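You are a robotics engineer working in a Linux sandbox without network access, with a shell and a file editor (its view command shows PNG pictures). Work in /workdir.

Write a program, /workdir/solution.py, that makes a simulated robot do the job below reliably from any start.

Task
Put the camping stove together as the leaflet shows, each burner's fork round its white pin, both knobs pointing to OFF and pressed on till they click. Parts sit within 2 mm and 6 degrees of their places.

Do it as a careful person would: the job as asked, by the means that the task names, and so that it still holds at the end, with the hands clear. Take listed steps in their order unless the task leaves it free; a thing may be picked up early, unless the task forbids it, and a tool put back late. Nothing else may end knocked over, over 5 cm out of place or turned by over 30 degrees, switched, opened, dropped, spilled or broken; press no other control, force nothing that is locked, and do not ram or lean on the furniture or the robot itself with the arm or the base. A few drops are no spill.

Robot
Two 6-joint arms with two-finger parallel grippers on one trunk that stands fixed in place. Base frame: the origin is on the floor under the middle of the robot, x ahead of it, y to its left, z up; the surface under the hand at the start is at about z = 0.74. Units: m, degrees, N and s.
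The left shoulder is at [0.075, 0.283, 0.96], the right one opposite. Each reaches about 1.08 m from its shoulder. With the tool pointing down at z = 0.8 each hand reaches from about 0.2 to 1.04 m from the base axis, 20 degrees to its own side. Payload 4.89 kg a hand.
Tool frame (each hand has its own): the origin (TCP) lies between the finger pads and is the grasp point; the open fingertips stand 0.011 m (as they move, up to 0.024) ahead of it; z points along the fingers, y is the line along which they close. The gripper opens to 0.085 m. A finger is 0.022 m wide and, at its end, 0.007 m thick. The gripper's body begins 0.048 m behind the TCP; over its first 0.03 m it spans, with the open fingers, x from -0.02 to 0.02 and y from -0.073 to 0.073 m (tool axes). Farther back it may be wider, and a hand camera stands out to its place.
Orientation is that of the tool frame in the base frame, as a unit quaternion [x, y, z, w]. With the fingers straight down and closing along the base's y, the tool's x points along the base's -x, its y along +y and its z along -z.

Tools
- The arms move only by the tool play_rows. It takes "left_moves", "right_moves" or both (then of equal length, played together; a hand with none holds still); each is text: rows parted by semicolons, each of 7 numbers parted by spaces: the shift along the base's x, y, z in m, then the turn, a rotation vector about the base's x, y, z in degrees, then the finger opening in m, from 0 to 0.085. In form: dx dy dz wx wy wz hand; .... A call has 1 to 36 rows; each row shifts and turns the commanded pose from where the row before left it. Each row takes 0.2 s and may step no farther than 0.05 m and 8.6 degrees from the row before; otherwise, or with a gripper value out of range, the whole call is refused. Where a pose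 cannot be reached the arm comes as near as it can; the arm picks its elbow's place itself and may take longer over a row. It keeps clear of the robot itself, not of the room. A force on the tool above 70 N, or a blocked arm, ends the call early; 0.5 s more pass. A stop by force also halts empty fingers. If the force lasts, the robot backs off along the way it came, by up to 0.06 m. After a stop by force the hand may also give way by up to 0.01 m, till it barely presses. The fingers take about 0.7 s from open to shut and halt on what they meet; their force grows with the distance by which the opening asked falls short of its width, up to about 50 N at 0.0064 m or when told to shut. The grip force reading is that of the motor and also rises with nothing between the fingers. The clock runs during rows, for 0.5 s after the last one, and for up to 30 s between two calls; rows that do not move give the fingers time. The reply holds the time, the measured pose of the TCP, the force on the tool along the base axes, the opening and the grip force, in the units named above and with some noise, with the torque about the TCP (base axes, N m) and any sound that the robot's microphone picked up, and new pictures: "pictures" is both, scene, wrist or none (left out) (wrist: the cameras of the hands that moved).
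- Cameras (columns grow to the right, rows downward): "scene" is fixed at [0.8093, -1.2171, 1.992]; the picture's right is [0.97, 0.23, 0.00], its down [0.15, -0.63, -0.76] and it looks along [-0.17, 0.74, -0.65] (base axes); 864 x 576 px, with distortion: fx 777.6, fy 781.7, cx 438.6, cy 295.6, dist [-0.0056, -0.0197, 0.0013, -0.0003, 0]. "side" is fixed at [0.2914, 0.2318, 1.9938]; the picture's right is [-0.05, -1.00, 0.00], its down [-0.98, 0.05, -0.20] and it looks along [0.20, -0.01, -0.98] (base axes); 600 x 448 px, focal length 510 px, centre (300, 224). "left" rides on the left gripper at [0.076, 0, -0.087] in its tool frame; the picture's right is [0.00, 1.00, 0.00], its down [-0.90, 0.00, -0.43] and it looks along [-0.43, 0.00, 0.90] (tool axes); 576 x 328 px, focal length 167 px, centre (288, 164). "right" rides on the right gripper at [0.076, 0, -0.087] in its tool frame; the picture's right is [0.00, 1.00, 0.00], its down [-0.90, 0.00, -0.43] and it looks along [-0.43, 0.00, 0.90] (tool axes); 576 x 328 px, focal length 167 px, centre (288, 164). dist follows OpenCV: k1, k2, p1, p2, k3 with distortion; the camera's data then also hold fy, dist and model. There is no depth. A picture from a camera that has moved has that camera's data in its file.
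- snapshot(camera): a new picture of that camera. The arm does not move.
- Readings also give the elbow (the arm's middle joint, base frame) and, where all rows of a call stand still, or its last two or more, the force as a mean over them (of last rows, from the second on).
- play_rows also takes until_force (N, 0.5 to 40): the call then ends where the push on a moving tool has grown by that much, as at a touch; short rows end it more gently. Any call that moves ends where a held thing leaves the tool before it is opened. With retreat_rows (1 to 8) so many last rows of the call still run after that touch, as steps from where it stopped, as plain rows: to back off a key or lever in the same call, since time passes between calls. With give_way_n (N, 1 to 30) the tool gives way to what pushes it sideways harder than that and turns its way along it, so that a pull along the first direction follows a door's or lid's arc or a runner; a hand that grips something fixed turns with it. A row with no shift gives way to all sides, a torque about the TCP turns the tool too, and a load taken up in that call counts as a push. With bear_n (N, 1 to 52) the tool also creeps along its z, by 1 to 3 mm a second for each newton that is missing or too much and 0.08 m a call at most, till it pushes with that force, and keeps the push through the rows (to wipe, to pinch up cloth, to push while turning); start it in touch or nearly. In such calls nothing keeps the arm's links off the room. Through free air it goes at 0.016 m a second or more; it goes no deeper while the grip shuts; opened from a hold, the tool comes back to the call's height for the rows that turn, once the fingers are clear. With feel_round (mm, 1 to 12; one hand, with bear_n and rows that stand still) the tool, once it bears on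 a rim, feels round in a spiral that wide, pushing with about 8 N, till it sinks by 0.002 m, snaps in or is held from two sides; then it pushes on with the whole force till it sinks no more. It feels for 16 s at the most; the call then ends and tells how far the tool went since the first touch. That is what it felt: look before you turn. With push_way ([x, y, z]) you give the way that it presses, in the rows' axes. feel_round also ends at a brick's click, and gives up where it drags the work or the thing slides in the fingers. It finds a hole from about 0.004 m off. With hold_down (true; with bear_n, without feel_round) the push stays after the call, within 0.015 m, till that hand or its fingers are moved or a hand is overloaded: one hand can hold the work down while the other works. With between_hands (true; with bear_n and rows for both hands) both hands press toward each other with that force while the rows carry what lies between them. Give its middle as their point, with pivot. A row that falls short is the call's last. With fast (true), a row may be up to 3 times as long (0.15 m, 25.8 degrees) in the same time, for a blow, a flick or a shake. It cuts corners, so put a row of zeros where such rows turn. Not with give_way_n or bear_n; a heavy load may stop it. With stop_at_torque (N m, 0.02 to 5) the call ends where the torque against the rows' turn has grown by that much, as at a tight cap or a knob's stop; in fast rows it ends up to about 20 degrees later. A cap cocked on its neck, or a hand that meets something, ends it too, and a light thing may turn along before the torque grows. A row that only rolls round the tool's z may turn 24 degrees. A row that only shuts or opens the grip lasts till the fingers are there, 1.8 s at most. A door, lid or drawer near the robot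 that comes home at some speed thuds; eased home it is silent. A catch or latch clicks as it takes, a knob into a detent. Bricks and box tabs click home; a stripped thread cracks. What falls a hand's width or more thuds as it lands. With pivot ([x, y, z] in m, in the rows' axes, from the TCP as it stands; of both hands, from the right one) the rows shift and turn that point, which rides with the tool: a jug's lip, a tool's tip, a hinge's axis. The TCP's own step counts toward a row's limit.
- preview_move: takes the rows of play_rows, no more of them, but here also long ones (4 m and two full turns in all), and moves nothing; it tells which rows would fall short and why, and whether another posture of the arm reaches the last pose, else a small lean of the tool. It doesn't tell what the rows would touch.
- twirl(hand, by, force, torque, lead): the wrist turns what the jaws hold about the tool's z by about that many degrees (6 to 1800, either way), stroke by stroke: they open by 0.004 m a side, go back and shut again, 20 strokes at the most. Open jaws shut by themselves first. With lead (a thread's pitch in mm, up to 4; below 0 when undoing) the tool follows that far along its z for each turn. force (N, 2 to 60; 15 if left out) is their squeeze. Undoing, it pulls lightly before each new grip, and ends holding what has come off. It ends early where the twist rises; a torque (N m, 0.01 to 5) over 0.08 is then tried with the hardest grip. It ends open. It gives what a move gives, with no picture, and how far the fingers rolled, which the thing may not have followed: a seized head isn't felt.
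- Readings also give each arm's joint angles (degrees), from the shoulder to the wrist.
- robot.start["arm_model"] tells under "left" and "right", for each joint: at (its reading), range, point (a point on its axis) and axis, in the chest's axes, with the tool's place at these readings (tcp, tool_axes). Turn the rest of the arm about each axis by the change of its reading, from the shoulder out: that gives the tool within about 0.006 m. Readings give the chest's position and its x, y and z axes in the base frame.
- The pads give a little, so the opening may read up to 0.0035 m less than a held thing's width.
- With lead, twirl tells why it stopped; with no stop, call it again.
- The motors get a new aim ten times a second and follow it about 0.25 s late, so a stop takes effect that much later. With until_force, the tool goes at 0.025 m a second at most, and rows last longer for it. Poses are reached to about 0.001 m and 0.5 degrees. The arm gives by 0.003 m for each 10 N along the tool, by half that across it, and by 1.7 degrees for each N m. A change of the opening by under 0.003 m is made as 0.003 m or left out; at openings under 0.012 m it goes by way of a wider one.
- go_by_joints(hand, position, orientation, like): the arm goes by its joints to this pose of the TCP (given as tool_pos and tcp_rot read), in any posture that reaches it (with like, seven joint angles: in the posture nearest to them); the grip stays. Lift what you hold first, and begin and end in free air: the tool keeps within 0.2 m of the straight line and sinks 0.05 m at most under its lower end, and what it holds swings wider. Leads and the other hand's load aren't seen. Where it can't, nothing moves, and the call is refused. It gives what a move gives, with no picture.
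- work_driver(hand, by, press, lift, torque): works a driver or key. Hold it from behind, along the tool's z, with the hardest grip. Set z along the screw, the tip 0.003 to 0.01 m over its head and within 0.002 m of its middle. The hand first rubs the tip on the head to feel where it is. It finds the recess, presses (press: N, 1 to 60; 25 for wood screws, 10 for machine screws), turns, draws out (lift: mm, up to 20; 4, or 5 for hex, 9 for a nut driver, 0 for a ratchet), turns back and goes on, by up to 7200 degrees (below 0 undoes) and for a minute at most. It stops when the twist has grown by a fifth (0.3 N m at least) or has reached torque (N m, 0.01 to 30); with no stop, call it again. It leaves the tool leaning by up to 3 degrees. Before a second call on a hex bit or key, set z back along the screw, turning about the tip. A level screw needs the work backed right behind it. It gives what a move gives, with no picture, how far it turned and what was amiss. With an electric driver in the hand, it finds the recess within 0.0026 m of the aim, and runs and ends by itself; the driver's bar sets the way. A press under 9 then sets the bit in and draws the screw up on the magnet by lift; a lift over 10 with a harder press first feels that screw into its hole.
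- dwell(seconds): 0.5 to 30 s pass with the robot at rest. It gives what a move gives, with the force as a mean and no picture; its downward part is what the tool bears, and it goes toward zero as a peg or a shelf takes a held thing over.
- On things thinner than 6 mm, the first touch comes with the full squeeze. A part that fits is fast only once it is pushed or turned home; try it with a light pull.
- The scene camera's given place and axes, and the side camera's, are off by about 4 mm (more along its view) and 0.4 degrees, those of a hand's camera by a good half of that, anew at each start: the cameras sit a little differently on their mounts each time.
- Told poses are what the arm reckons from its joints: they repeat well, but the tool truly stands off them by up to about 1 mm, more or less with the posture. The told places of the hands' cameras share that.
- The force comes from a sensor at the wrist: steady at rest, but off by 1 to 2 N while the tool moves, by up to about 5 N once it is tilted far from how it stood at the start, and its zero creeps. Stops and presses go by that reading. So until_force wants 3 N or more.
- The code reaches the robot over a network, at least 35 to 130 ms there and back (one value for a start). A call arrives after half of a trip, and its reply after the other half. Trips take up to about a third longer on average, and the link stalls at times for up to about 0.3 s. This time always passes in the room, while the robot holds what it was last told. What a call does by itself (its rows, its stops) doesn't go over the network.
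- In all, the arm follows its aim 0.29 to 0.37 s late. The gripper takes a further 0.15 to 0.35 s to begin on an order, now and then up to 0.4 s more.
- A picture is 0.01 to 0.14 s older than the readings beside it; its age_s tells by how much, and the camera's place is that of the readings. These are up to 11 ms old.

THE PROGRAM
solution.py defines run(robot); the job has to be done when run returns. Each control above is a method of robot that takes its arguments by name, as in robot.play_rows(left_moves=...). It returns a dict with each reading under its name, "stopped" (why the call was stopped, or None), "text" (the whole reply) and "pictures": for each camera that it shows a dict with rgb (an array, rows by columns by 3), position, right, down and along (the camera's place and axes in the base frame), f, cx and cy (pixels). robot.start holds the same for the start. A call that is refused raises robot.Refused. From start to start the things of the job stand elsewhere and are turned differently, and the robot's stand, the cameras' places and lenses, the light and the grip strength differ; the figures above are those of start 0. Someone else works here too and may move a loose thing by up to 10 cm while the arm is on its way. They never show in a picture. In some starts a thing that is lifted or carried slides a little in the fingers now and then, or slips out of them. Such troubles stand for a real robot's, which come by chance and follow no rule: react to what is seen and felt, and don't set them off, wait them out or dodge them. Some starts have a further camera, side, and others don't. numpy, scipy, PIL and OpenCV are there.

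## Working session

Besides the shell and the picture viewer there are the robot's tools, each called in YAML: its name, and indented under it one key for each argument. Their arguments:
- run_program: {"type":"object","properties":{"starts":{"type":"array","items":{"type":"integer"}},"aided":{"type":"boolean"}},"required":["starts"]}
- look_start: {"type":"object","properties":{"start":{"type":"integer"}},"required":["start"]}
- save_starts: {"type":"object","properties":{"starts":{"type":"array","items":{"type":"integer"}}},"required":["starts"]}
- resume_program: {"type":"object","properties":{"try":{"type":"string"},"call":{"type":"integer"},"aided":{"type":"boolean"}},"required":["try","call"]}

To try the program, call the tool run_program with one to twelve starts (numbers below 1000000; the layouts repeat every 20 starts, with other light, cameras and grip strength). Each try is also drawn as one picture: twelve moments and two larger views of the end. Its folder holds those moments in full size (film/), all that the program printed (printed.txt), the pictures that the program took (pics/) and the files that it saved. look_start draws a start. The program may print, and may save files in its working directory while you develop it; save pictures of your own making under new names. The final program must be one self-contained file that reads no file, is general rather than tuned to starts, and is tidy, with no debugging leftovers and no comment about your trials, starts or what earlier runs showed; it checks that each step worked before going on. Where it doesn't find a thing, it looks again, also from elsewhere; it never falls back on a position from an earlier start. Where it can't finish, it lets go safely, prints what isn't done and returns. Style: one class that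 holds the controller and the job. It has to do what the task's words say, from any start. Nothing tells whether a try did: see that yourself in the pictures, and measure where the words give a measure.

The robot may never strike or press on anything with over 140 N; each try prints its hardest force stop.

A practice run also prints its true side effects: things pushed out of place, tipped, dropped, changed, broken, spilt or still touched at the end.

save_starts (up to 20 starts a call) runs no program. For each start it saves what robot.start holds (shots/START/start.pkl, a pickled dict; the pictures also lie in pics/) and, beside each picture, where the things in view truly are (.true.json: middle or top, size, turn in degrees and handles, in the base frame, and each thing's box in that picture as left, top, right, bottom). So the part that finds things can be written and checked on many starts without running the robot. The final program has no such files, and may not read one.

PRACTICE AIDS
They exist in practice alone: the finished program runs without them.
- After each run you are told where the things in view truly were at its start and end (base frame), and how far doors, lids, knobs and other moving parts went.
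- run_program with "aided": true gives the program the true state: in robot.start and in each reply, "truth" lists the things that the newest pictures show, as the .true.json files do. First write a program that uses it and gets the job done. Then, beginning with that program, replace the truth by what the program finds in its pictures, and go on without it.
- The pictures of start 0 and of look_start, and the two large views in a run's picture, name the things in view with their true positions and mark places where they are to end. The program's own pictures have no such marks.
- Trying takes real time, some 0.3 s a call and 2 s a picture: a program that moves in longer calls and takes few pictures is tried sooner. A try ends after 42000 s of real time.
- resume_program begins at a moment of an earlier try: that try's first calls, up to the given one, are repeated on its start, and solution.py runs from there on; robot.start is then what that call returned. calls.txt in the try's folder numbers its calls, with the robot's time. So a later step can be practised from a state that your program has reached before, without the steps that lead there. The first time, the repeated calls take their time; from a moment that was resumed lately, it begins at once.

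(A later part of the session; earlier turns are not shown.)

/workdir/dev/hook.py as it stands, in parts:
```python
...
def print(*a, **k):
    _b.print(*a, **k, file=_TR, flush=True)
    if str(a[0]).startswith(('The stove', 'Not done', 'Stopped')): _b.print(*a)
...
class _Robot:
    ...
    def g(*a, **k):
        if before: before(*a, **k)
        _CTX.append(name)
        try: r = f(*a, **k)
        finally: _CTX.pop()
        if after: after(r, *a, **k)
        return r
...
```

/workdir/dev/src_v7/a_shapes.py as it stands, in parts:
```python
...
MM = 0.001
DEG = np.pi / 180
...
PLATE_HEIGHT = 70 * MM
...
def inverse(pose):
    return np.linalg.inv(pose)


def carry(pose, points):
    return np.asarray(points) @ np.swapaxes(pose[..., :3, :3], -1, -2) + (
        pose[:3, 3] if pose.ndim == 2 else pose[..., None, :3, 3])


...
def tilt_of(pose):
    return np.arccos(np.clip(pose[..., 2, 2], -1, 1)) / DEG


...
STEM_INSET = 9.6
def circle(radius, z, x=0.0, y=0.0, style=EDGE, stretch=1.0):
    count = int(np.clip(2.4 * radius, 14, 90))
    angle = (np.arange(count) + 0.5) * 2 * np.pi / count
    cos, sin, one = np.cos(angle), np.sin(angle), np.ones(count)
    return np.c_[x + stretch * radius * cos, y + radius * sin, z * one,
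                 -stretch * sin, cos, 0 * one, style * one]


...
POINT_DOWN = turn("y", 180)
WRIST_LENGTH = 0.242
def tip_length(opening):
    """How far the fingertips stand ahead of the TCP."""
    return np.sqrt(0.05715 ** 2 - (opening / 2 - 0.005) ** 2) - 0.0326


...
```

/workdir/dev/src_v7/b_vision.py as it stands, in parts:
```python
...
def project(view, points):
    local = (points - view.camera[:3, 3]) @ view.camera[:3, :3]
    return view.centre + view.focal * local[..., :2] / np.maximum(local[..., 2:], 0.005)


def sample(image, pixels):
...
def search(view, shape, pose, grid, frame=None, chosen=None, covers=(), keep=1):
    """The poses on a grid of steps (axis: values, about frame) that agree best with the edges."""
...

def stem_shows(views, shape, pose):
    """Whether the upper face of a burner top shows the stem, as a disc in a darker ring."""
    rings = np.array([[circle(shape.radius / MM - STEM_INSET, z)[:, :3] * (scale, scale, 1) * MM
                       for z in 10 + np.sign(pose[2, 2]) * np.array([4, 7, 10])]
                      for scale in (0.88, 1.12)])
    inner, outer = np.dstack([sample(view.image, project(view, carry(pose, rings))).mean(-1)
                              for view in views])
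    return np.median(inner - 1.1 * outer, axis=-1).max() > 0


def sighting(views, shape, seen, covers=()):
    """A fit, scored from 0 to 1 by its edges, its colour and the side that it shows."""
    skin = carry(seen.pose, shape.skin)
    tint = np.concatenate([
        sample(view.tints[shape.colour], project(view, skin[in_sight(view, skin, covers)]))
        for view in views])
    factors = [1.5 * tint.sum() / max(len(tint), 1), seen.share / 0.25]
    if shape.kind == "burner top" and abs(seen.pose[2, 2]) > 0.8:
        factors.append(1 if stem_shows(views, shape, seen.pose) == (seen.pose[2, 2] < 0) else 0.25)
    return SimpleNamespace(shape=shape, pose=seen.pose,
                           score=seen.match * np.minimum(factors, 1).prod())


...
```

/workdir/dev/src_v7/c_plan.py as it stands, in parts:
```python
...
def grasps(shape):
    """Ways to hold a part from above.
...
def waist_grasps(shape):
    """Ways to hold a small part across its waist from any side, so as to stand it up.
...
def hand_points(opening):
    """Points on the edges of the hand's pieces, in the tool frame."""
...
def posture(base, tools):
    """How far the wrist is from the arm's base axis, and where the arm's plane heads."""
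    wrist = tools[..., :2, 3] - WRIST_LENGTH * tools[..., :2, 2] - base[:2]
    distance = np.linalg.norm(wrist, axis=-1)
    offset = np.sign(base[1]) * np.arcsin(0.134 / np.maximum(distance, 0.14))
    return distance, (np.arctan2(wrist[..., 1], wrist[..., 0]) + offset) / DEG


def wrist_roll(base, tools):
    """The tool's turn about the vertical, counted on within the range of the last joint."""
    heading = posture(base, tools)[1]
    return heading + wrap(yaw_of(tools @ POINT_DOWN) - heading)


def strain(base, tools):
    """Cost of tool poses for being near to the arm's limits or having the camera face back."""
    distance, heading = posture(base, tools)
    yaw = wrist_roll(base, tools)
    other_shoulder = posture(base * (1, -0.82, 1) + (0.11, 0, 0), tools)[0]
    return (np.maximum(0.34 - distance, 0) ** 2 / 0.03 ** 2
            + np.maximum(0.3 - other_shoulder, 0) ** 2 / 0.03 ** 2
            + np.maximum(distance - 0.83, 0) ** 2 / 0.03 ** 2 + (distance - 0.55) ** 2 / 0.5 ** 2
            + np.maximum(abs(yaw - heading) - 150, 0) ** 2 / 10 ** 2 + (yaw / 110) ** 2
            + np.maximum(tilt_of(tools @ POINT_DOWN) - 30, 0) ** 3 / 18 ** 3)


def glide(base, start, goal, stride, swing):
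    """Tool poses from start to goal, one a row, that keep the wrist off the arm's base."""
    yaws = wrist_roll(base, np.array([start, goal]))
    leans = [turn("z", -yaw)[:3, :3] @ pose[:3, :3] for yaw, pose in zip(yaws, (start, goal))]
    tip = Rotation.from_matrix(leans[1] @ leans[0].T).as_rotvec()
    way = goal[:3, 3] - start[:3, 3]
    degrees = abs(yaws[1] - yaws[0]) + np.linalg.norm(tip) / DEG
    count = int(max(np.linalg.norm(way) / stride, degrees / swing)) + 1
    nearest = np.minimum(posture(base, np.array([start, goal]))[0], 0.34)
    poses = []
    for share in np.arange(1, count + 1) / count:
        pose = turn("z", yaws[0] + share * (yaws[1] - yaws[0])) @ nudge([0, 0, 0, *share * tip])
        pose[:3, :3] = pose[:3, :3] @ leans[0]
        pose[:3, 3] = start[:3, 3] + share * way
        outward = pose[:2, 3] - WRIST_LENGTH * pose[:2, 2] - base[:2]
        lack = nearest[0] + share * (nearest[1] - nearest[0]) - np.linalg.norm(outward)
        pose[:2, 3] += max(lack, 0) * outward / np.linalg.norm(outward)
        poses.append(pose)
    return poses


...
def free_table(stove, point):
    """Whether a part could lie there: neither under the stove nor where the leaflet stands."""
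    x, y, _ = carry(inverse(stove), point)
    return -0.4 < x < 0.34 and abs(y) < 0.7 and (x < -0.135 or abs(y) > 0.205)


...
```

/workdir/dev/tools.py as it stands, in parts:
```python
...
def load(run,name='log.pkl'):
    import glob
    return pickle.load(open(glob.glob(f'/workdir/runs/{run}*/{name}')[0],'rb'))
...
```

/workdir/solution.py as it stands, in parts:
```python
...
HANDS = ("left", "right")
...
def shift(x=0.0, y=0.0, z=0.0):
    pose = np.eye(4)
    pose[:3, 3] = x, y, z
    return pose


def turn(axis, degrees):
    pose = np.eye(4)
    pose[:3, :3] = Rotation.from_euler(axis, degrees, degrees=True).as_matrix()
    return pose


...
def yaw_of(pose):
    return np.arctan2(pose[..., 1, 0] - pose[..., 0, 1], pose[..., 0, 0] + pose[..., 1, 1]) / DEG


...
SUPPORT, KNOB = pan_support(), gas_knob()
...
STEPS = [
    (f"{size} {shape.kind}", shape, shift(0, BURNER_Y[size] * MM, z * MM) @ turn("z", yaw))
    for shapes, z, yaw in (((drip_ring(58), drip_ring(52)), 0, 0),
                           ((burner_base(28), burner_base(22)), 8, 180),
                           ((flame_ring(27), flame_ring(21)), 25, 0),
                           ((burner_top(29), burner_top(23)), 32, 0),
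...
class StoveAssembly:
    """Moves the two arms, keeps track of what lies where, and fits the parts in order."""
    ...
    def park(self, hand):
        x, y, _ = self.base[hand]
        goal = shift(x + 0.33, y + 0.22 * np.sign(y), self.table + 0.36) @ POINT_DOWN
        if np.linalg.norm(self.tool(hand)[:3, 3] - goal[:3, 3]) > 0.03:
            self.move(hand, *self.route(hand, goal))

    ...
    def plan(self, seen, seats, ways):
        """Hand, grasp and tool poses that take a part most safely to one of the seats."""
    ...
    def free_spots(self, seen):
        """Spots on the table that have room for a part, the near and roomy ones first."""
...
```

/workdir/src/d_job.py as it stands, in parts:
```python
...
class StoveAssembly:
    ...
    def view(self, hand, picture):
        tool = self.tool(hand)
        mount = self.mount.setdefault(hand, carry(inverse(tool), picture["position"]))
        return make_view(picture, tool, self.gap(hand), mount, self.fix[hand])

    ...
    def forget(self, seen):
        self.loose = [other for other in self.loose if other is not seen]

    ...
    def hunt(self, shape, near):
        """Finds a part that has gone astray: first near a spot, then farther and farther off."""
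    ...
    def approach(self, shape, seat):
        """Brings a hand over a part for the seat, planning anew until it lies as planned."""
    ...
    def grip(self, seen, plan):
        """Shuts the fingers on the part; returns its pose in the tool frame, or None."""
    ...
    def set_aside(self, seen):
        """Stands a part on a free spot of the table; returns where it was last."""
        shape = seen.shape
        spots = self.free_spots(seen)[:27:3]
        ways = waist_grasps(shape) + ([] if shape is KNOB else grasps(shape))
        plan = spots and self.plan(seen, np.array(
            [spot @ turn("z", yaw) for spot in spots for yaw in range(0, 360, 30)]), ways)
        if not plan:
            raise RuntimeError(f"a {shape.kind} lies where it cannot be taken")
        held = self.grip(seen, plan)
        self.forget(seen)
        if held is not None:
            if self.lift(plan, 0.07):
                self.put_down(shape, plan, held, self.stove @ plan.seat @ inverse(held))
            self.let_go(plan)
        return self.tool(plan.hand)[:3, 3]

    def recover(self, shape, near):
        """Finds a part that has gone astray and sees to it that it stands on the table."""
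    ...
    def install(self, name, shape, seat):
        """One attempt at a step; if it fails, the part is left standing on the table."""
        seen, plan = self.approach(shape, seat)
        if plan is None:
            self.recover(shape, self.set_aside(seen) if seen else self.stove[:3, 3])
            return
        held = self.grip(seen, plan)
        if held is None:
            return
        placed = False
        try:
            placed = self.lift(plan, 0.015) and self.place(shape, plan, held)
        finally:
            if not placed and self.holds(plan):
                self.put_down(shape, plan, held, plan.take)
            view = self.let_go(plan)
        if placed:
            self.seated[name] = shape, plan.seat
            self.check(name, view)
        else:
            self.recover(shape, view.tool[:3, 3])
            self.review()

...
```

```bash
cd /workdir; python3 - <<'EOF'
import re
p='src/b_vision.py'; s=open(p).read()
a=s.index('def stem_shows'); b=s.index('def sighting(')
s=s[:a]+'''def stem_shows(views, shape, pose):
    """Whether the upper face of a burner top shows the stem, as a disc in a darker ring."""
    stem = shape.radius / MM - STEM_INSET
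    rim = circle(stem, 10 + 5 * np.sign(pose[2, 2]))[:, :3] * MM
    rings = carry(pose, [rim * (scale, scale, 1) for scale in 1 + np.arange(-8, 3.1, 0.5) / stem])
    grey = np.hstack([sample(view.image, project(view, rings)).mean(-1) for view in views])
    return np.median((grey[:-8] - 1.125 * grey[8:]).max(0)) > 0


'''+s[b:]
open(p,'w').write(s)
p='src/c_plan.py'; s=open(p).read()
a=s.index('def strain('); b=s.index('def glide(')
s=s[:a]+'''def strain(base, tools):
    """Cost of tool poses for being near to the arm's limits or having the camera face back."""
    distance, heading = posture(base, tools)
    yaw = wrist_roll(base, tools)
    other_shoulder = posture(base * (1, -0.82, 1) + (0.11, 0, 0), tools)[0]
    fold = np.sign(base[1]) * (tools[..., 1, 2] * np.cos(heading * DEG)
                               - tools[..., 0, 2] * np.sin(heading * DEG))
    limits = [(0.34 - distance) / 0.03, (0.3 - distance) / 0.006, (distance - 0.83) / 0.03,
              (0.3 - other_shoulder) / 0.03, (abs(yaw - heading) - 150) / 10, (fold - 0.45) / 0.05]
    return ((np.maximum(limits, 0) ** 2).sum(0) + (distance - 0.55) ** 2 / 0.5 ** 2
            + (yaw / 110) ** 2 + np.maximum(tilt_of(tools @ POINT_DOWN) - 30, 0) ** 3 / 18 ** 3)


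'''+s[b:]
open(p,'w').write(s)
EOF
cat > dev/t56.py <<'EOF'
import sys, pickle, re, collections
exec(''.join(open(f'src/{n}.py').read() for n in ('a_shapes','b_vision','c_plan','d_job')))
D = pickle.load(open('runs/023_start92/reach.pkl','rb'))
R=[]
for hand, tool, lean, yaw, c, n, tx in D['res']:
    m = re.search(r'fall short: row ([\d, ]+) \(row \d+: ([^;]*)', tx)
    c2 = strain(D['base'][hand], tool[None])[0] - max(abs(lean)-30,0)**3/18**3
    d,h = posture(D['base'][hand], tool)
    R.append((c2, bool(m), abs(lean), d))
    if m and c2<5: print(hand, lean, round(yaw), np.round(tool[:2,3],2), 'wrist', np.round(tool[:3,3]-WRIST_LENGTH*tool[:3,2],2), 'd %.2f h %.0f c %.1f'%(d,h,c2), m.group(2)[:30])
R=np.array(R)
for lo,hi in ((0,1),(1,2),(2,3),(3,5),(5,8),(8,12),(12,20),(20,30),(30,1e9)):
    k=(R[:,0]>=lo)&(R[:,0]<hi); print(lo,hi,k.sum(),R[k,1].sum())
k=R[:,2]==0; print('lean0', sorted((round(d,3),int(f)) for _,f,_,d in R[k] if d<0.31))
EOF
python3 dev/t56.py
```

```text
left -60 126 [0.62 0.04] wrist [ 0.74 -0.13  0.89] d 0.88 h -30 c 4.7 joint 3 at its end (1 is at th
left 45 -35 [ 0.55 -0.09] wrist [ 0.69 -0.19  0.94] d 0.88 h -35 c 3.3 joint 3 at its end (1 is at th
right 60 -145 [0.29 0.05] wrist [ 0.12 -0.07  0.89] d 0.35 h 58 c 4.6 the arm would meet the robot's
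left 60 -71 [ 0.48 -0.11] wrist [ 0.54 -0.31  0.89] d 0.88 h -48 c 3.3 joint 3 at its end (1 is at th
right 60 -160 [ 0.4 -0. ] wrist [ 0.2  -0.08  0.89] d 0.37 h 47 c 3.6 the arm would meet the robot's
right -60 59 [0.28 0.15] wrist [ 0.18 -0.03  0.89] d 0.40 h 54 c 0.4 the arm would meet the robot's
left -45 -28 [ 0.24 -0.07] wrist [0.09 0.01 0.94] d 0.41 h -67 c 0.1 the arm would meet the robot's
right -45 23 [0.29 0.11] wrist [0.13 0.04 0.94] d 0.46 h 65 c 0.3 the arm would meet the robot's
left 60 -32 [ 0.5 -0.1] wrist [ 0.68 -0.21  0.89] d 0.89 h -37 c 4.0 joint 3 at its end (1 is at th
0 1 597 3.0
1 2 206 0.0
2 3 115 0.0
3 5 90 6.0
5 8 84 3.0
8 12 96 43.0
12 20 53 11.0
20 30 75 16.0
30 1000000000.0 184 132.0
lean0 [(np.float64(0.202), 1), (np.float64(0.202), 1), (np.float64(0.212), 1), (np.float64(0.232), 1), (np.float64(0.234), 1), (np.float64(0.238), 1), (np.float64(0.239), 1), (np.float64(0.239), 1), (np.float64(0.239), 1), (np.float64(0.241), 1), (np.float64(0.242), 1), (np.float64(0.249), 1), (np.float64(0.253), 1), (np.float64(0.255), 1), (np.float64(0.256), 1), (np.float64(0.259), 1), (np.float64(0.259), 1), (np.float64(0.266), 1), (np.float64(0.267), 1), (np.float64(0.273), 1), (np.float64(0.274), 0), (np.float64(0.277), 0), (np.float64(0.281), 0), (np.float64(0.281), 0), (np.float64(0.288), 0), (np.float64(0.289), 0), (np.float64(0.291), 0), (np.float64(0.293), 0), (np.float64(0.295), 0), (np.float64(0.298), 0), (np.float64(0.3), 0), (np.float64(0.303), 0), (np.float64(0.304), 0), (np.float64(0.304), 0), (np.float64(0.306), 0)]
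```

```bash
cd /workdir; python3 - <<'EOF'
p='src/c_plan.py'; s=open(p).read()
old=s[s.index('    other_shoulder = posture('):s.index('    return ((np.maximum(limits')]
new='''    trunk = posture(base * (0, 0, 1), tools)[0]
    other_shoulder = posture(base * (1, -0.82, 1) + (0.11, 0, 0), tools)[0]
    fold = np.sign(base[1]) * (tools[..., 1, 2] * np.cos(heading * DEG)
                               - tools[..., 0, 2] * np.sin(heading * DEG))
    limits = [(0.34 - distance) / 0.03, (0.295 - distance) / 0.006, (distance - 0.83) / 0.03,
              (0.24 - trunk) / 0.02, (0.3 - other_shoulder) / 0.03,
              (abs(yaw - heading) - 150) / 10, (fold - 0.45) / 0.05]
'''
s=s.replace(old,new); open(p,'w').write(s)
EOF
python3 dev/t56.py | grep -v lean0
cat > dev/e_reach.py <<'EOF'


def run(robot):
    import time
    j = StoveAssembly(robot)
    out = open('reach.txt', 'w')
    texts = []
    class R:
        Refused = robot.Refused
        def __getattr__(s, k): return getattr(robot, k)
        def preview_move(s, **k):
            r = robot.preview_move(**k); texts.append((list(k)[0][:5], len(list(k.values())[0].split(';')), r['text'])); return r
    j.robot = R()
    for name, shape, seat in STEPS[:7]:
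        j.seated[name] = shape, seat
    S = lambda sh, x, y, yaw: SimpleNamespace(shape=sh, pose=shift(x, y, 0.74) @ turn("z", yaw), score=0.8)
    j.loose = [S(SUPPORT, 0.629, 0.469, 164), S(SUPPORT, 0.59, -0.288, 58), S(KNOB, 0.43, 0.371, 264), S(KNOB, 0.312, -0.43, 182)]
    j.stove = shift(0.49, 0.1, 0.81)
    top = STEPS[7][1]
    for hand in HANDS: j.park(hand)
    ways = [g for g in waist_grasps(top) if g.cost < 30]
    for x in (0.25, 0.28, 0.32, 0.38, 0.45, 0.52):
        line = ''
        for y in (-0.32, -0.24, -0.16, -0.08, 0.0, 0.08, 0.16, 0.24, 0.32, 0.4, 0.48):
            if not free_table(j.stove, np.array([x, y, 0.74])): line += '       .     '; continue
            seen = SimpleNamespace(shape=top, pose=shift(x, y, 0.7536) @ turn("x", 180), score=0.8)
            t = time.process_time(); texts.clear()
            spots = j.free_spots(seen)
            for chosen in (spots[:27:3], spots[27::3]):
                p = j.plan(seen, np.array([s @ turn("z", yaw) for s in chosen for yaw in range(0, 360, 30)]), ways)
                if p: break
            line += ' %s%s/%d    ' % (p and '%s%4.1f' % (p.hand[0], p.cost) or '  -  ', '+' if len(chosen) != 9 else ' ', len(texts))
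            if p: print('   ', x, y, 'put', (j.stove @ p.seat)[:2, 3].round(2), 'tilt %.0f' % tilt_of(p.seat), 'yaws %.0f %.0f' % (yaw_of(p.take @ POINT_DOWN), yaw_of(j.stove @ p.seat @ p.grasp.tool @ POINT_DOWN)), file=out)
            if len(texts) > 1:
                for h, n, tx in texts[:1]: print('     ', x, y, h, n, tx.replace('\n', ' | ')[:130], file=out)
        print('X', x, line, file=out, flush=True)
EOF
cat src/*.py dev/e_reach.py > solution.py
```

```text
left -60 126 [0.62 0.04] wrist [ 0.74 -0.13  0.89] d 0.88 h -30 c 4.7 joint 3 at its end (1 is at th
left 45 -35 [ 0.55 -0.09] wrist [ 0.69 -0.19  0.94] d 0.88 h -35 c 3.3 joint 3 at its end (1 is at th
left 60 -71 [ 0.48 -0.11] wrist [ 0.54 -0.31  0.89] d 0.88 h -48 c 3.3 joint 3 at its end (1 is at th
left 60 -32 [ 0.5 -0.1] wrist [ 0.68 -0.21  0.89] d 0.89 h -37 c 4.0 joint 3 at its end (1 is at th
0 1 592 0.0
1 2 205 0.0
2 3 113 0.0
3 5 89 4.0
5 8 85 5.0
8 12 91 35.0
12 20 65 19.0
20 30 67 15.0
30 1000000000.0 193 136.0
```

resume_program:
  try: "021_start92"
  call: 1

```text
start 92: the program ran to its end; ended at 27 s after 55 calls; force stops 0; side effects: none; picture: runs/024_start92/film.png
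truly, at the start (base frame, m): large drip ring middle [0.325, -0.324, 0.747], turned -68.0 degrees; large burner base middle [0.33, 0.377, 0.751], turned 131.0 degrees; large flame ring middle [0.266, -0.072, 0.746], turned 112.0 degrees; large burner top middle [0.267, 0.166, 0.747], turned -49.0 degrees; pan support middle [0.629, 0.469, 0.766], turned 119.0 degrees; small drip ring middle [0.332, 0.565, 0.747], turned 143.0 degrees; small burner base middle [0.351, -0.152, 0.751], turned 163.0 degrees; small flame ring middle [0.303, 0.272, 0.746], turned 100.0 degrees; small burner top middle [0.247, 0.051, 0.747], turned 85.0 degrees; pan support middle [0.59, -0.288, 0.766], turned 13.0 degrees; gas knob middle [0.43, 0.371, 0.753], turned 174.0 degrees; gas knob middle [0.312, -0.43, 0.753], turned 92.0 degrees; camping stove middle [0.477, 0.1, 0.791], turned -90.0 degrees; leaflet middle [0.758, 0.12, 0.873], turned -93.0 degrees
truly, at the end (base frame, m): large drip ring middle [0.325, -0.324, 0.747], turned -68.0 degrees; large burner base middle [0.33, 0.377, 0.751], turned 131.0 degrees; large flame ring middle [0.266, -0.072, 0.746], turned 112.0 degrees; large burner top middle [0.267, 0.166, 0.747], turned -49.0 degrees; pan support middle [0.629, 0.469, 0.766], turned 119.0 degrees; small drip ring middle [0.332, 0.565, 0.747], turned 143.0 degrees; small burner base middle [0.351, -0.152, 0.751], turned 163.0 degrees; small flame ring middle [0.303, 0.272, 0.746], turned 100.0 degrees; small burner top middle [0.247, 0.051, 0.747], turned 85.0 degrees; pan support middle [0.59, -0.288, 0.766], turned 13.0 degrees; gas knob middle [0.43, 0.371, 0.753], turned 174.0 degrees; gas knob middle [0.312, -0.43, 0.753], turned 92.0 degrees
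```

```bash
cd /workdir; grep ^X runs/024_start92/reach.txt; grep -v ^X runs/024_start92/reach.txt
```

```text
X 0.25  r18.6 /1     r18.9 /1     r18.7 /1     r19.5 /1     r19.7 /1     r19.4 /1     l19.1 /1     l19.5 /1     l18.5 /1     l18.3 /1     l18.7 /1    
X 0.28  r18.6 /1     r18.6 /1     r18.7 /1     r22.7 /3     r40.1 /3     l25.8 /3     r20.3 /1     l31.4 /1     l18.7 /1     l18.3 /1     l18.3 /1    
X 0.32  r18.6 /1     r18.8 /1     r18.7 /1       -  +/2       -  +/0       -  +/2       -  +/0       -  +/2     l24.6 /1     l18.4 /1     l18.2 /1    
X 0.38  r18.6 /1     r18.6 /1     r18.6 /1           .            .            .            .            .        -  +/0     l19.5 /1     l18.2 /1    
X 0.45  r19.1 /1     r19.7 /1     r19.7 /1           .            .            .            .            .      l25.0 /1     l18.8 /1     l18.3 /1    
X 0.52    -  +/0       -  +/0     r25.0 /1           .            .            .            .            .        -  +/0     l20.0 /1     l20.6 /1    
    0.25 -0.32 put [ 0.45 -0.29] tilt 68 yaws 0 90
    0.25 -0.24 put [ 0.38 -0.29] tilt 68 yaws 0 90
    0.25 -0.16 put [ 0.38 -0.33] tilt 68 yaws 0 90
    0.25 -0.08 put [0.28 0.15] tilt 68 yaws -60 90
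    0.25 0.0 put [ 0.38 -0.33] tilt 68 yaws -75 90
    0.25 0.08 put [ 0.38 -0.29] tilt 68 yaws -75 90
    0.25 0.16 put [0.32 0.53] tilt 68 yaws -75 -60
    0.25 0.24 put [0.38 0.49] tilt 68 yaws -75 -90
    0.25 0.32 put [0.45 0.53] tilt 68 yaws 45 -60
    0.25 0.4 put [0.45 0.53] tilt 68 yaws 0 -60
    0.25 0.48 put [0.38 0.41] tilt 68 yaws 0 -90
    0.28 -0.32 put [ 0.45 -0.29] tilt 68 yaws 0 90
    0.28 -0.24 put [ 0.45 -0.33] tilt 68 yaws 0 90
    0.28 -0.16 put [ 0.45 -0.25] tilt 68 yaws -30 90
    0.28 -0.08 put [ 0.45 -0.25] tilt 68 yaws -75 90
      0.28 -0.08 left_ 15 left hand would fall short: row 6, 7 (row 6: the arm would meet the robot's body; short by 0.06 m and 0.0 degrees; another posture
    0.28 0.0 put [ 0.38 -0.33] tilt 68 yaws 90 90
      0.28 0.0 right 14 right hand would fall short: row 6 (row 6: the arm would meet the robot's body; short by 0.012 m and 0.0 degrees; another posture 
    0.28 0.08 put [0.32 0.45] tilt 68 yaws -90 -90
      0.28 0.08 right 15 right hand would fall short: row 6, 7 (row 6: the arm would meet the robot's body; short by 0.06 m and 0.0 degrees; another postur
    0.28 0.16 put [0.28 0.15] tilt 68 yaws -90 90
    0.28 0.24 put [0.38 0.49] tilt 68 yaws -90 -90
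    0.28 0.32 put [0.45 0.53] tilt 68 yaws 60 -60
    0.28 0.4 put [0.45 0.53] tilt 68 yaws 15 -60
    0.28 0.48 put [0.45 0.49] tilt 68 yaws 0 -60
    0.32 -0.32 put [ 0.45 -0.33] tilt 68 yaws 0 90
    0.32 -0.24 put [ 0.38 -0.29] tilt 68 yaws 0 90
    0.32 -0.16 put [ 0.45 -0.29] tilt 68 yaws -30 90
      0.32 -0.08 right 15 right hand would fall short: row 8, 9 (row 8: the arm would meet the robot's body; short by 0.068 m and 0.0 degrees; another postu
      0.32 0.08 left_ 14 left hand would fall short: row 8, 9 (row 8: the arm would meet the robot's body; short by 0.067 m and 0.0 degrees; another postur
      0.32 0.24 right 15 right hand would fall short: row 8, 9, 11, 12 (row 8: the arm would meet the robot's body; short by 0.063 m and 0.0 degrees; anoth
    0.32 0.32 put [0.45 0.49] tilt 68 yaws 60 -60
    0.32 0.4 put [0.45 0.45] tilt 68 yaws 30 -60
    0.32 0.48 put [0.45 0.53] tilt 68 yaws 0 -60
    0.38 -0.32 put [ 0.45 -0.25] tilt 68 yaws -30 90
    0.38 -0.24 put [ 0.45 -0.33] tilt 68 yaws -30 90
    0.38 -0.16 put [ 0.45 -0.29] tilt 68 yaws -30 90
    0.38 0.4 put [0.45 0.53] tilt 68 yaws 105 -60
    0.38 0.48 put [0.38 0.53] tilt 68 yaws 0 -60
    0.45 -0.32 put [ 0.45 -0.25] tilt 68 yaws -75 90
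    0.45 -0.24 put [ 0.45 -0.29] tilt 68 yaws -105 90
    0.45 -0.16 put [ 0.38 -0.17] tilt 68 yaws -90 90
    0.45 0.32 put [0.45 0.49] tilt 68 yaws 90 -60
    0.45 0.4 put [0.45 0.49] tilt 68 yaws 30 -60
    0.45 0.48 put [0.51 0.52] tilt 68 yaws 60 -30
    0.52 -0.16 put [ 0.45 -0.29] tilt 68 yaws -75 90
    0.52 0.4 put [0.45 0.53] tilt 68 yaws 120 -60
    0.52 0.48 put [0.51 0.52] tilt 68 yaws 150 -30
```

```bash
cd /workdir; python3 - <<'EOF'
p='src/d_job.py'; s=open(p).read()
old=s[s.index('        spots = self.free_spots(seen)[:27:3]'):s.index('        held = self.grip(seen, plan)\n        self.forget(seen)')]
new='''        spots = self.free_spots(seen)
        ways = waist_grasps(shape) + ([] if shape is KNOB else grasps(shape))
        for chosen in filter(None, (spots[:27:3], spots[27::3])):
            plan = self.plan(seen, np.array(
                [spot @ turn("z", yaw) for spot in chosen for yaw in range(0, 360, 30)]), ways)
            if plan:
                break
        else:
            raise RuntimeError(f"a {shape.kind} lies where it cannot be taken")
'''
s=s.replace(old,new)
old='''        if held is None:
            return
        placed = False
'''
new='''        if held is None:
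            if self.setbacks >= 2:
                self.forget(seen)
                self.recover(shape, seen.pose[:3, 3])
            return
        placed = False
'''
assert old in s
s=s.replace(old,new)
open(p,'w').write(s)
EOF
cat > dev/inject3.py <<'EOF'

# practice only: leaves tops upside down just in front of the stove, to exercise the recovery
_waist = waist_grasps
def _flipping(shape):
    radius, z = shape.waist; found = []
    for lean in (-60, 60):
        frame = shift(0, 0, z * MM)
        tool = frame @ turn("y", lean) @ POINT_DOWN @ shift(0, 0, 3 * MM - tip_length(2 * radius * MM))
        rest = frame @ turn("y", -np.sign(lean) * 114) @ inverse(frame)
        lowest = carry(rest, np.vstack([shape.hull, carry(tool, hand_points(2 * radius * MM)) - (0, 0, 2 * MM)]))[:, 2].min()
        found.append(SimpleNamespace(tool=tool, rest=shift(0, 0, -lowest) @ rest, width=2 * radius * MM, opening=(2 * radius + 16) * MM, cost=0))
    return found
_install = StoveAssembly.install
_done = set()
def _inj(job, name, shape, seat):
    global waist_grasps, grasps, SPARE_SPOTS
    if 'top' in name and name not in _done:
        _done.add(name); job._part = name
        print('== flip', name)
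        keep, spots = grasps, SPARE_SPOTS
        try:
            seen, plan = job.approach(shape, seat)
            waist_grasps = _flipping; grasps = lambda shape: []
            try: near = job.set_aside(seen)
            except RuntimeError:
                waist_grasps = lambda shape: []; grasps = keep
                near = job.set_aside(seen)
                seen = job.hunt(shape, near); job.loose.append(seen)
                waist_grasps = _flipping; grasps = lambda shape: []
                near = job.set_aside(seen)
            seen = job.hunt(shape, near); job.loose.append(seen)
            if tilt_of(seen.pose) > 150:
                waist_grasps = lambda shape: [g for g in _waist(shape) if g.cost > 37]
                y = np.random.default_rng(int(job.stove[1, 3] * 1e4) % 1000 + len(_done)).uniform(-0.15, 0.15)
                SPARE_SPOTS = [(-0.182, y + d, -PLATE_HEIGHT) for d in (0, 0.05, -0.05, 0.1, -0.1)]
                near = job.set_aside(seen)
            else: job.forget(seen)
        except RuntimeError as e: print('  cannot flip', e); near = None
        finally: waist_grasps = _waist; grasps = keep; SPARE_SPOTS = spots
        print('== flipped', name)
        if near is not None: job.recover(shape, near)
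        return
    _install(job, name, shape, seat)
StoveAssembly.install = _inj
EOF
sh dev/build.sh dev/inject3.py; cat dev/sum.sh
```

```text
1732 solution.py
#!/bin/sh
# dev/sum.sh RUN : notable lines of each try
cd /workdir/runs
for d in $(ls -d $1_* | sort -V); do echo "## $d $(tail -1 $d/trace.txt)"; grep -E "STOP|SHORT|NOT SIT|FOUND|ASIDE|LIFT|Stopped|Not done|loaded|grip .* False|down .* False|place .* False|plan .* None|DROP" $d/trace.txt | cut -c1-${2:-170} | sed 's/; the commanded pose is now the measured one//' | head -${3:-14}; done
```

run_program:
  starts: [92,75,79,63,66,81]

```text
start 92: the program ran to its end; ended at 1080 s after 324 calls; force stops 1, the hardest at 85 N; side effects: none; picture: runs/025_start92/film.png
truly, at the start (base frame, m): large drip ring middle [0.325, -0.324, 0.747], turned -68.0 degrees; large burner base middle [0.33, 0.377, 0.751], turned 131.0 degrees; large flame ring middle [0.266, -0.072, 0.746], turned 112.0 degrees; large burner top middle [0.267, 0.166, 0.747], turned -49.0 degrees; pan support middle [0.629, 0.469, 0.766], turned 119.0 degrees; small drip ring middle [0.332, 0.565, 0.747], turned 143.0 degrees; small burner base middle [0.351, -0.152, 0.751], turned 163.0 degrees; small flame ring middle [0.303, 0.272, 0.746], turned 100.0 degrees; small burner top middle [0.247, 0.051, 0.747], turned 85.0 degrees; pan support middle [0.59, -0.288, 0.766], turned 13.0 degrees; gas knob middle [0.43, 0.371, 0.753], turned 174.0 degrees; gas knob middle [0.312, -0.43, 0.753], turned 92.0 degrees; camping stove middle [0.477, 0.1, 0.791], turned -90.0 degrees; leaflet middle [0.758, 0.12, 0.873], turned -93.0 degrees
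truly, at the end (base frame, m): large drip ring middle [0.491, 0.2, 0.817], turned -98.0 degrees; large burner base middle [0.484, 0.2, 0.829], turned -90.0 degrees; large flame ring middle [0.49, 0.2, 0.841], turned 112.0 degrees; large burner top middle [0.489, 0.2, 0.849], turned -50.0 degrees; pan support middle [0.49, 0.2, 0.836], turned 0.0 degrees; small drip ring middle [0.49, 0.001, 0.817], turned 160.0 degrees; small burner base middle [0.483, 0.0, 0.829], turned -90.0 degrees; small flame ring middle [0.489, 0.0, 0.841], turned 115.0 degrees; small burner top middle [0.49, 0.0, 0.849], turned 62.0 degrees; pan support middle [0.49, 0.0, 0.836], turned 0.0 degrees; gas knob middle [0.388, 0.145, 0.825], turned -90.0 degrees; gas knob middle [0.388, 0.055, 0.825], turned -90.0 degrees
The stove is assembled.

start 75: the program ran to its end; ended at 1022 s after 331 calls; force stops 0; side effects: none; picture: runs/025_start75/film.png
truly, at the start (base frame, m): large drip ring middle [0.357, -0.327, 0.747], turned -91.0 degrees; large burner base middle [0.36, 0.411, 0.751], turned 168.0 degrees; large flame ring middle [0.309, 0.058, 0.746], turned -154.0 degrees; large burner top middle [0.266, 0.229, 0.747], turned -75.0 degrees; pan support middle [0.566, 0.472, 0.766], turned -4.0 degrees; small drip ring middle [0.31, 0.6, 0.747], turned -58.0 degrees; small burner base middle [0.279, -0.039, 0.751], turned -113.0 degrees; small flame ring middle [0.265, 0.359, 0.746], turned -95.0 degrees; small burner top middle [0.272, 0.148, 0.747], turned 77.0 degrees; pan support middle [0.545, -0.195, 0.766], turned 124.0 degrees; gas knob middle [0.442, 0.679, 0.753], turned -119.0 degrees; gas knob middle [0.588, -0.395, 0.753], turned -121.0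 degrees; leaflet middle [0.777, 0.096, 0.873], turned -95.0 degrees; camping stove middle [0.477, 0.15, 0.791], turned -90.0 degrees
truly, at the end (base frame, m): large drip ring middle [0.49, 0.25, 0.817], turned -75.0 degrees; large burner base middle [0.484, 0.25, 0.829], turned -89.0 degrees; large flame ring middle [0.489, 0.25, 0.841], turned -157.0 degrees; large burner top middle [0.49, 0.25, 0.849], turned -41.0 degrees; pan support middle [0.49, 0.249, 0.836], turned -90.0 degrees; small drip ring middle [0.49, 0.05, 0.817], turned -44.0 degrees; small burner base middle [0.484, 0.05, 0.829], turned -89.0 degrees; small flame ring middle [0.489, 0.05, 0.841], turned -80.0 degrees; small burner top middle [0.489, 0.051, 0.849], turned -49.0 degrees; pan support middle [0.49, 0.05, 0.836], turned 91.0 degrees; gas knob middle [0.388, 0.195, 0.825], turned -89.0 degrees; gas knob middle [0.388, 0.105, 0.825], turned -90.0 degrees
The stove is assembled.

start 79: the program ran to its end; ended at 1157 s after 343 calls; force stops 1, the hardest at 145 N; side effects: none; picture: runs/025_start79/film.png
truly, at the start (base frame, m): large drip ring middle [0.368, -0.198, 0.747], turned 92.0 degrees; large burner base middle [0.291, 0.46, 0.751], turned -74.0 degrees; large flame ring middle [0.301, 0.11, 0.746], turned 86.0 degrees; large burner top middle [0.288, 0.207, 0.747], turned -106.0 degrees; pan support middle [0.617, 0.542, 0.766], turned 178.0 degrees; small drip ring middle [0.35, 0.636, 0.747], turned 133.0 degrees; small burner base middle [0.258, -0.086, 0.751], turned 5.0 degrees; small flame ring middle [0.274, 0.356, 0.746], turned 62.0 degrees; small burner top middle [0.286, -0.006, 0.747], turned 150.0 degrees; pan support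 middle [0.571, -0.197, 0.766], turned 104.0 degrees; gas knob middle [0.435, 0.425, 0.753], turned -26.0 degrees; gas knob middle [0.601, -0.342, 0.753], turned -59.0 degrees; camping stove middle [0.477, 0.15, 0.791], turned -90.0 degrees; leaflet middle [0.749, 0.165, 0.873], turned -99.0 degrees
truly, at the end (base frame, m): large drip ring middle [0.49, 0.25, 0.817], turned 48.0 degrees; large burner base middle [0.484, 0.25, 0.829], turned -91.0 degrees; large flame ring middle [0.49, 0.25, 0.841], turned 116.0 degrees; large burner top middle [0.489, 0.25, 0.849], turned -83.0 degrees; pan support middle [0.49, 0.25, 0.836], turned 90.0 degrees; small drip ring middle [0.49, 0.05, 0.817], turned 133.0 degrees; small burner base middle [0.484, 0.051, 0.829], turned -90.0 degrees; small flame ring middle [0.49, 0.05, 0.841], turned 76.0 degrees; small burner top middle [0.49, 0.05, 0.849], turned 66.0 degrees; pan support middle [0.49, 0.05, 0.836], turned 91.0 degrees; gas knob middle [0.388, 0.195, 0.825], turned -90.0 degrees; gas knob middle [0.388, 0.105, 0.825], turned -90.0 degrees
The stove is assembled.

start 63: the program ran to its end; ended at 1210 s after 359 calls; force stops 0; side effects: none; picture: runs/025_start63/film.png
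truly, at the start (base frame, m): large drip ring middle [0.433, -0.236, 0.747], turned 142.0 degrees; large burner base middle [0.332, 0.397, 0.751], turned -87.0 degrees; large flame ring middle [0.312, 0.009, 0.746], turned -4.0 degrees; large burner top middle [0.311, 0.21, 0.747], turned -91.0 degrees; pan support middle [0.565, 0.512, 0.766], turned -110.0 degrees; small drip ring middle [0.337, 0.498, 0.747], turned 179.0 degrees; small burner base middle [0.289, -0.14, 0.751], turned -18.0 degrees; small flame ring middle [0.304, 0.299, 0.746], turned 49.0 degrees; small burner top middle [0.336, 0.093, 0.747], turned 28.0 degrees; pan support middle [0.642, -0.165, 0.766], turned 165.0 degrees; gas knob middle [0.371, 0.594, 0.753], turned -177.0 degrees; gas knob middle [0.356, -0.066, 0.753], turned -130.0 degrees; leaflet middle [0.769, 0.184, 0.873], turned -89.0 degrees; camping stove middle [0.527, 0.15, 0.791], turned -90.0 degrees
truly, at the end (base frame, m): large drip ring middle [0.54, 0.25, 0.817], turned 142.0 degrees; large burner base middle [0.534, 0.25, 0.829], turned -90.0 degrees; large flame ring middle [0.54, 0.25, 0.841], turned -4.0 degrees; large burner top middle [0.54, 0.25, 0.849], turned 25.0 degrees; pan support middle [0.54, 0.251, 0.836], turned -180.0 degrees; small drip ring middle [0.54, 0.05, 0.817], turned 179.0 degrees; small burner base middle [0.534, 0.05, 0.829], turned -90.0 degrees; small flame ring middle [0.54, 0.05, 0.841], turned 64.0 degrees; small burner top middle [0.54, 0.05, 0.849], turned 80.0 degrees; pan support middle [0.54, 0.05, 0.836], turned -179.0 degrees; gas knob middle [0.438, 0.105, 0.825], turned -90.0 degrees; gas knob middle [0.438, 0.195, 0.825], turned -89.0 degrees
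The stove is assembled.

start 66: the program ran to its end; ended at 1526 s after 440 calls; force stops 1, the hardest at 103 N; side effects: none; picture: runs/025_start66/film.png
truly, at the start (base frame, m): large drip ring middle [0.332, -0.28, 0.747], turned -64.0 degrees; large burner base middle [0.33, 0.441, 0.751], turned -172.0 degrees; large flame ring middle [0.414, -0.105, 0.746], turned -158.0 degrees; large burner top middle [0.361, 0.189, 0.747], turned -179.0 degrees; pan support middle [0.573, 0.479, 0.766], turned -47.0 degrees; small drip ring middle [0.391, 0.619, 0.747], turned -11.0 degrees; small burner base middle [0.462, -0.23, 0.751], turned 81.0 degrees; small flame ring middle [0.307, 0.266, 0.746], turned -5.0 degrees; small burner top middle [0.36, 0.066, 0.747], turned -127.0 degrees; pan support middle [0.637, -0.168, 0.766], turned -137.0 degrees; gas knob middle [0.593, 0.638, 0.753], turned 33.0 degrees; gas knob middle [0.452, -0.376, 0.753], turned 115.0 degrees; camping stove middle [0.527, 0.15, 0.791], turned -90.0 degrees; leaflet middle [0.836, 0.165, 0.873], turned -92.0 degrees
truly, at the end (base frame, m): large drip ring middle [0.539, 0.25, 0.817], turned -34.0 degrees; large burner base middle [0.534, 0.25, 0.829], turned -89.0 degrees; large flame ring middle [0.539, 0.25, 0.841], turned 157.0 degrees; large burner top middle [0.54, 0.249, 0.849], turned -66.0 degrees; pan support middle [0.539, 0.25, 0.836], turned -90.0 degrees; small drip ring middle [0.54, 0.05, 0.817], turned -11.0 degrees; small burner base middle [0.534, 0.051, 0.829], turned -90.0 degrees; small flame ring middle [0.539, 0.05, 0.841], turned 10.0 degrees; small burner top middle [0.54, 0.051, 0.849], turned 147.0 degrees; pan support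 middle [0.54, 0.05, 0.836], turned 90.0 degrees; gas knob middle [0.438, 0.195, 0.825], turned -90.0 degrees; gas knob middle [0.438, 0.105, 0.825], turned -90.0 degrees
The stove is assembled.

start 81: the program ran to its end; ended at 1121 s after 346 calls; force stops 0; side effects: none; picture: runs/025_start81/film.png
truly, at the start (base frame, m): large drip ring middle [0.381, -0.306, 0.747], turned -91.0 degrees; large burner base middle [0.303, 0.324, 0.751], turned 153.0 degrees; large flame ring middle [0.311, 0.068, 0.746], turned 111.0 degrees; large burner top middle [0.342, -0.045, 0.747], turned 15.0 degrees; pan support middle [0.586, 0.533, 0.766], turned -64.0 degrees; small drip ring middle [0.388, 0.546, 0.747], turned -43.0 degrees; small burner base middle [0.46, -0.407, 0.751], turned -82.0 degrees; small flame ring middle [0.355, 0.17, 0.746], turned -57.0 degrees; small burner top middle [0.317, -0.162, 0.747], turned 129.0 degrees; pan support middle [0.536, -0.198, 0.766], turned 2.0 degrees; gas knob middle [0.476, 0.355, 0.753], turned 167.0 degrees; gas knob middle [0.667, -0.329, 0.753], turned -110.0 degrees; camping stove middle [0.527, 0.1, 0.791], turned -90.0 degrees; leaflet middle [0.78, 0.149, 0.873], turned -94.0 degrees
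truly, at the end (base frame, m): large drip ring middle [0.539, 0.199, 0.817], turned -78.0 degrees; large burner base middle [0.533, 0.2, 0.829], turned -90.0 degrees; large flame ring middle [0.539, 0.2, 0.841], turned 106.0 degrees; large burner top middle [0.54, 0.2, 0.849], turned 11.0 degrees; pan support middle [0.54, 0.2, 0.836], turned 0.0 degrees; small drip ring middle [0.539, 0.001, 0.817], turned -28.0 degrees; small burner base middle [0.533, 0.001, 0.829], turned -90.0 degrees; small flame ring middle [0.54, 0.0, 0.841], turned -57.0 degrees; small burner top middle [0.54, 0.0, 0.849], turned -157.0 degrees; pan support middle [0.539, 0.0, 0.836], turned 0.0 degrees; gas knob middle [0.438, 0.145, 0.825], turned -90.0 degrees; gas knob middle [0.438, 0.055, 0.825], turned -90.0 degrees
The stove is assembled.
```

```bash
cd /workdir; for s in 92 79 66; do echo "#### $s"; grep -n -B9 -A6 "STOP.*force" runs/025_start$s/trace.txt | grep -v "make_out.* 1 " | cut -c1-230; done
```

```text
#### 92
162-   SHORT #169 v68 left (346.9 177.9 853.7 y0.0 t9.7) (344.2 178.4 847.5 y0.0 t10.0) []
163-   SHORT #170 v69 left (341.0 278.7 842.0 y-0.3 t10.5) (343.7 278.3 847.5 y0.0 t10.0) []
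164-  make_out #174 v72 4 small burner top (283.2 178.2 754.5 y-162.1 t176.6) score 0.81 
165-  FOUND #174 v72 small burner top (283.2 178.2 754.5 y-162.1 t176.6) score 0.81  rel [-206.    79.   -55.7] 
166-  ASIDE #174 v72 small burner top
167-  plan #175 v72 left cost 38.2 take (283.5 178.3 759.7 y7.5 t3.4) put (308.4 -75.0 759.8 y0.3 t0.0) w46 rest 180
168:   #181 STOP stopped in row 1 (left hand): the force on the tool passed its limit at 85 N (the readings are from after the stop); the commanded pose is now the measured one
169-  grip #181 v73 True gap 45.5
170-  down #184 v73 True -0.6 [0.7, -0.2, -0.8]
171-== flipped small burner top
172-  HUNT #186 v74 small burner top [309.3 -75.8 803.4]
#### 79
180-   SHORT #184 v75 left (343.9 232.8 852.5 y0.5 t9.8) (341.0 232.9 846.9 y0.0 t10.0) []
181-   SHORT #185 v76 left (353.2 328.8 841.6 y-0.3 t10.4) (355.8 328.8 846.9 y0.0 t10.0) []
182-  make_out #189 v79 4 small burner top (278.7 231.7 754.7 y-177.8 t179.0) score 0.84 
183-  FOUND #189 v79 small burner top (278.7 231.7 754.7 y-177.8 t179.0) score 0.84  rel [-210.4   82.2  -54.9] 
184-  ASIDE #189 v79 small burner top
185-  plan #190 v79 left cost 42.0 take (278.8 231.7 759.8 y-0.0 t1.0) put (307.6 103.5 759.2 y0.2 t0.0) w46 rest 180
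186:   #195 STOP stopped in row 1 (left hand): the force on the tool passed its limit at 145 N (the readings are from after the stop); the commanded pose is now the measured one
187-  grip #195 v80 True gap 45.2
188-  LIFT failed #196 v80 gap 45.2
189-== flipped small burner top
190-  HUNT #198 v81 small burner top [278.8 231.  801.9]
#### 66
303-  down #333 v128 True -0.6 [-2.2, 0.0, 0.7]
304-  HUNT #335 v129 small burner top [ 332.1 -130.1  806.2]
310-   SHORT #337 v130 right (399.0 -119.9 843.4 y-0.6 t10.2) (393.4 -122.3 827.5 y0.0 t10.0) []
311-   SHORT #338 v131 right (390.0 -37.8 838.2 y-0.2 t12.1) (393.1 -22.3 847.1 y0.0 t10.0) []
312:   #339 STOP stopped in row 7 (left hand): the force on the tool passed its limit at 103 N (the readings are from after the stop) (hand on the other arm); the commanded pose is now the measured one
313-  make_out #342 v134 4 small burner top (332.5 -121.7 739.6 y-32.6 t6.2) score 0.64 
314-  FOUND #342 v134 small burner top (333.5 -122.2 739.4 y-32.6 t0.0) score 0.96 stands rel [-207.3 -271.1  -70.4] 
315-== small burner top #342 v134 t=1284
316-  plan #344 v134 right cost 2.5 take (333.5 -122.2 764.1 y42.4 t0.0) put (540.3 49.5 866.5 y-14.8 t0.0) w46 rest 0
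317-  scan #345 v135 Stop 0.96 (333 -122 y-33)
318-  close #346 v136 (333.2 -122.1 739.2 y-32.6 t0.0) score 0.95 
```

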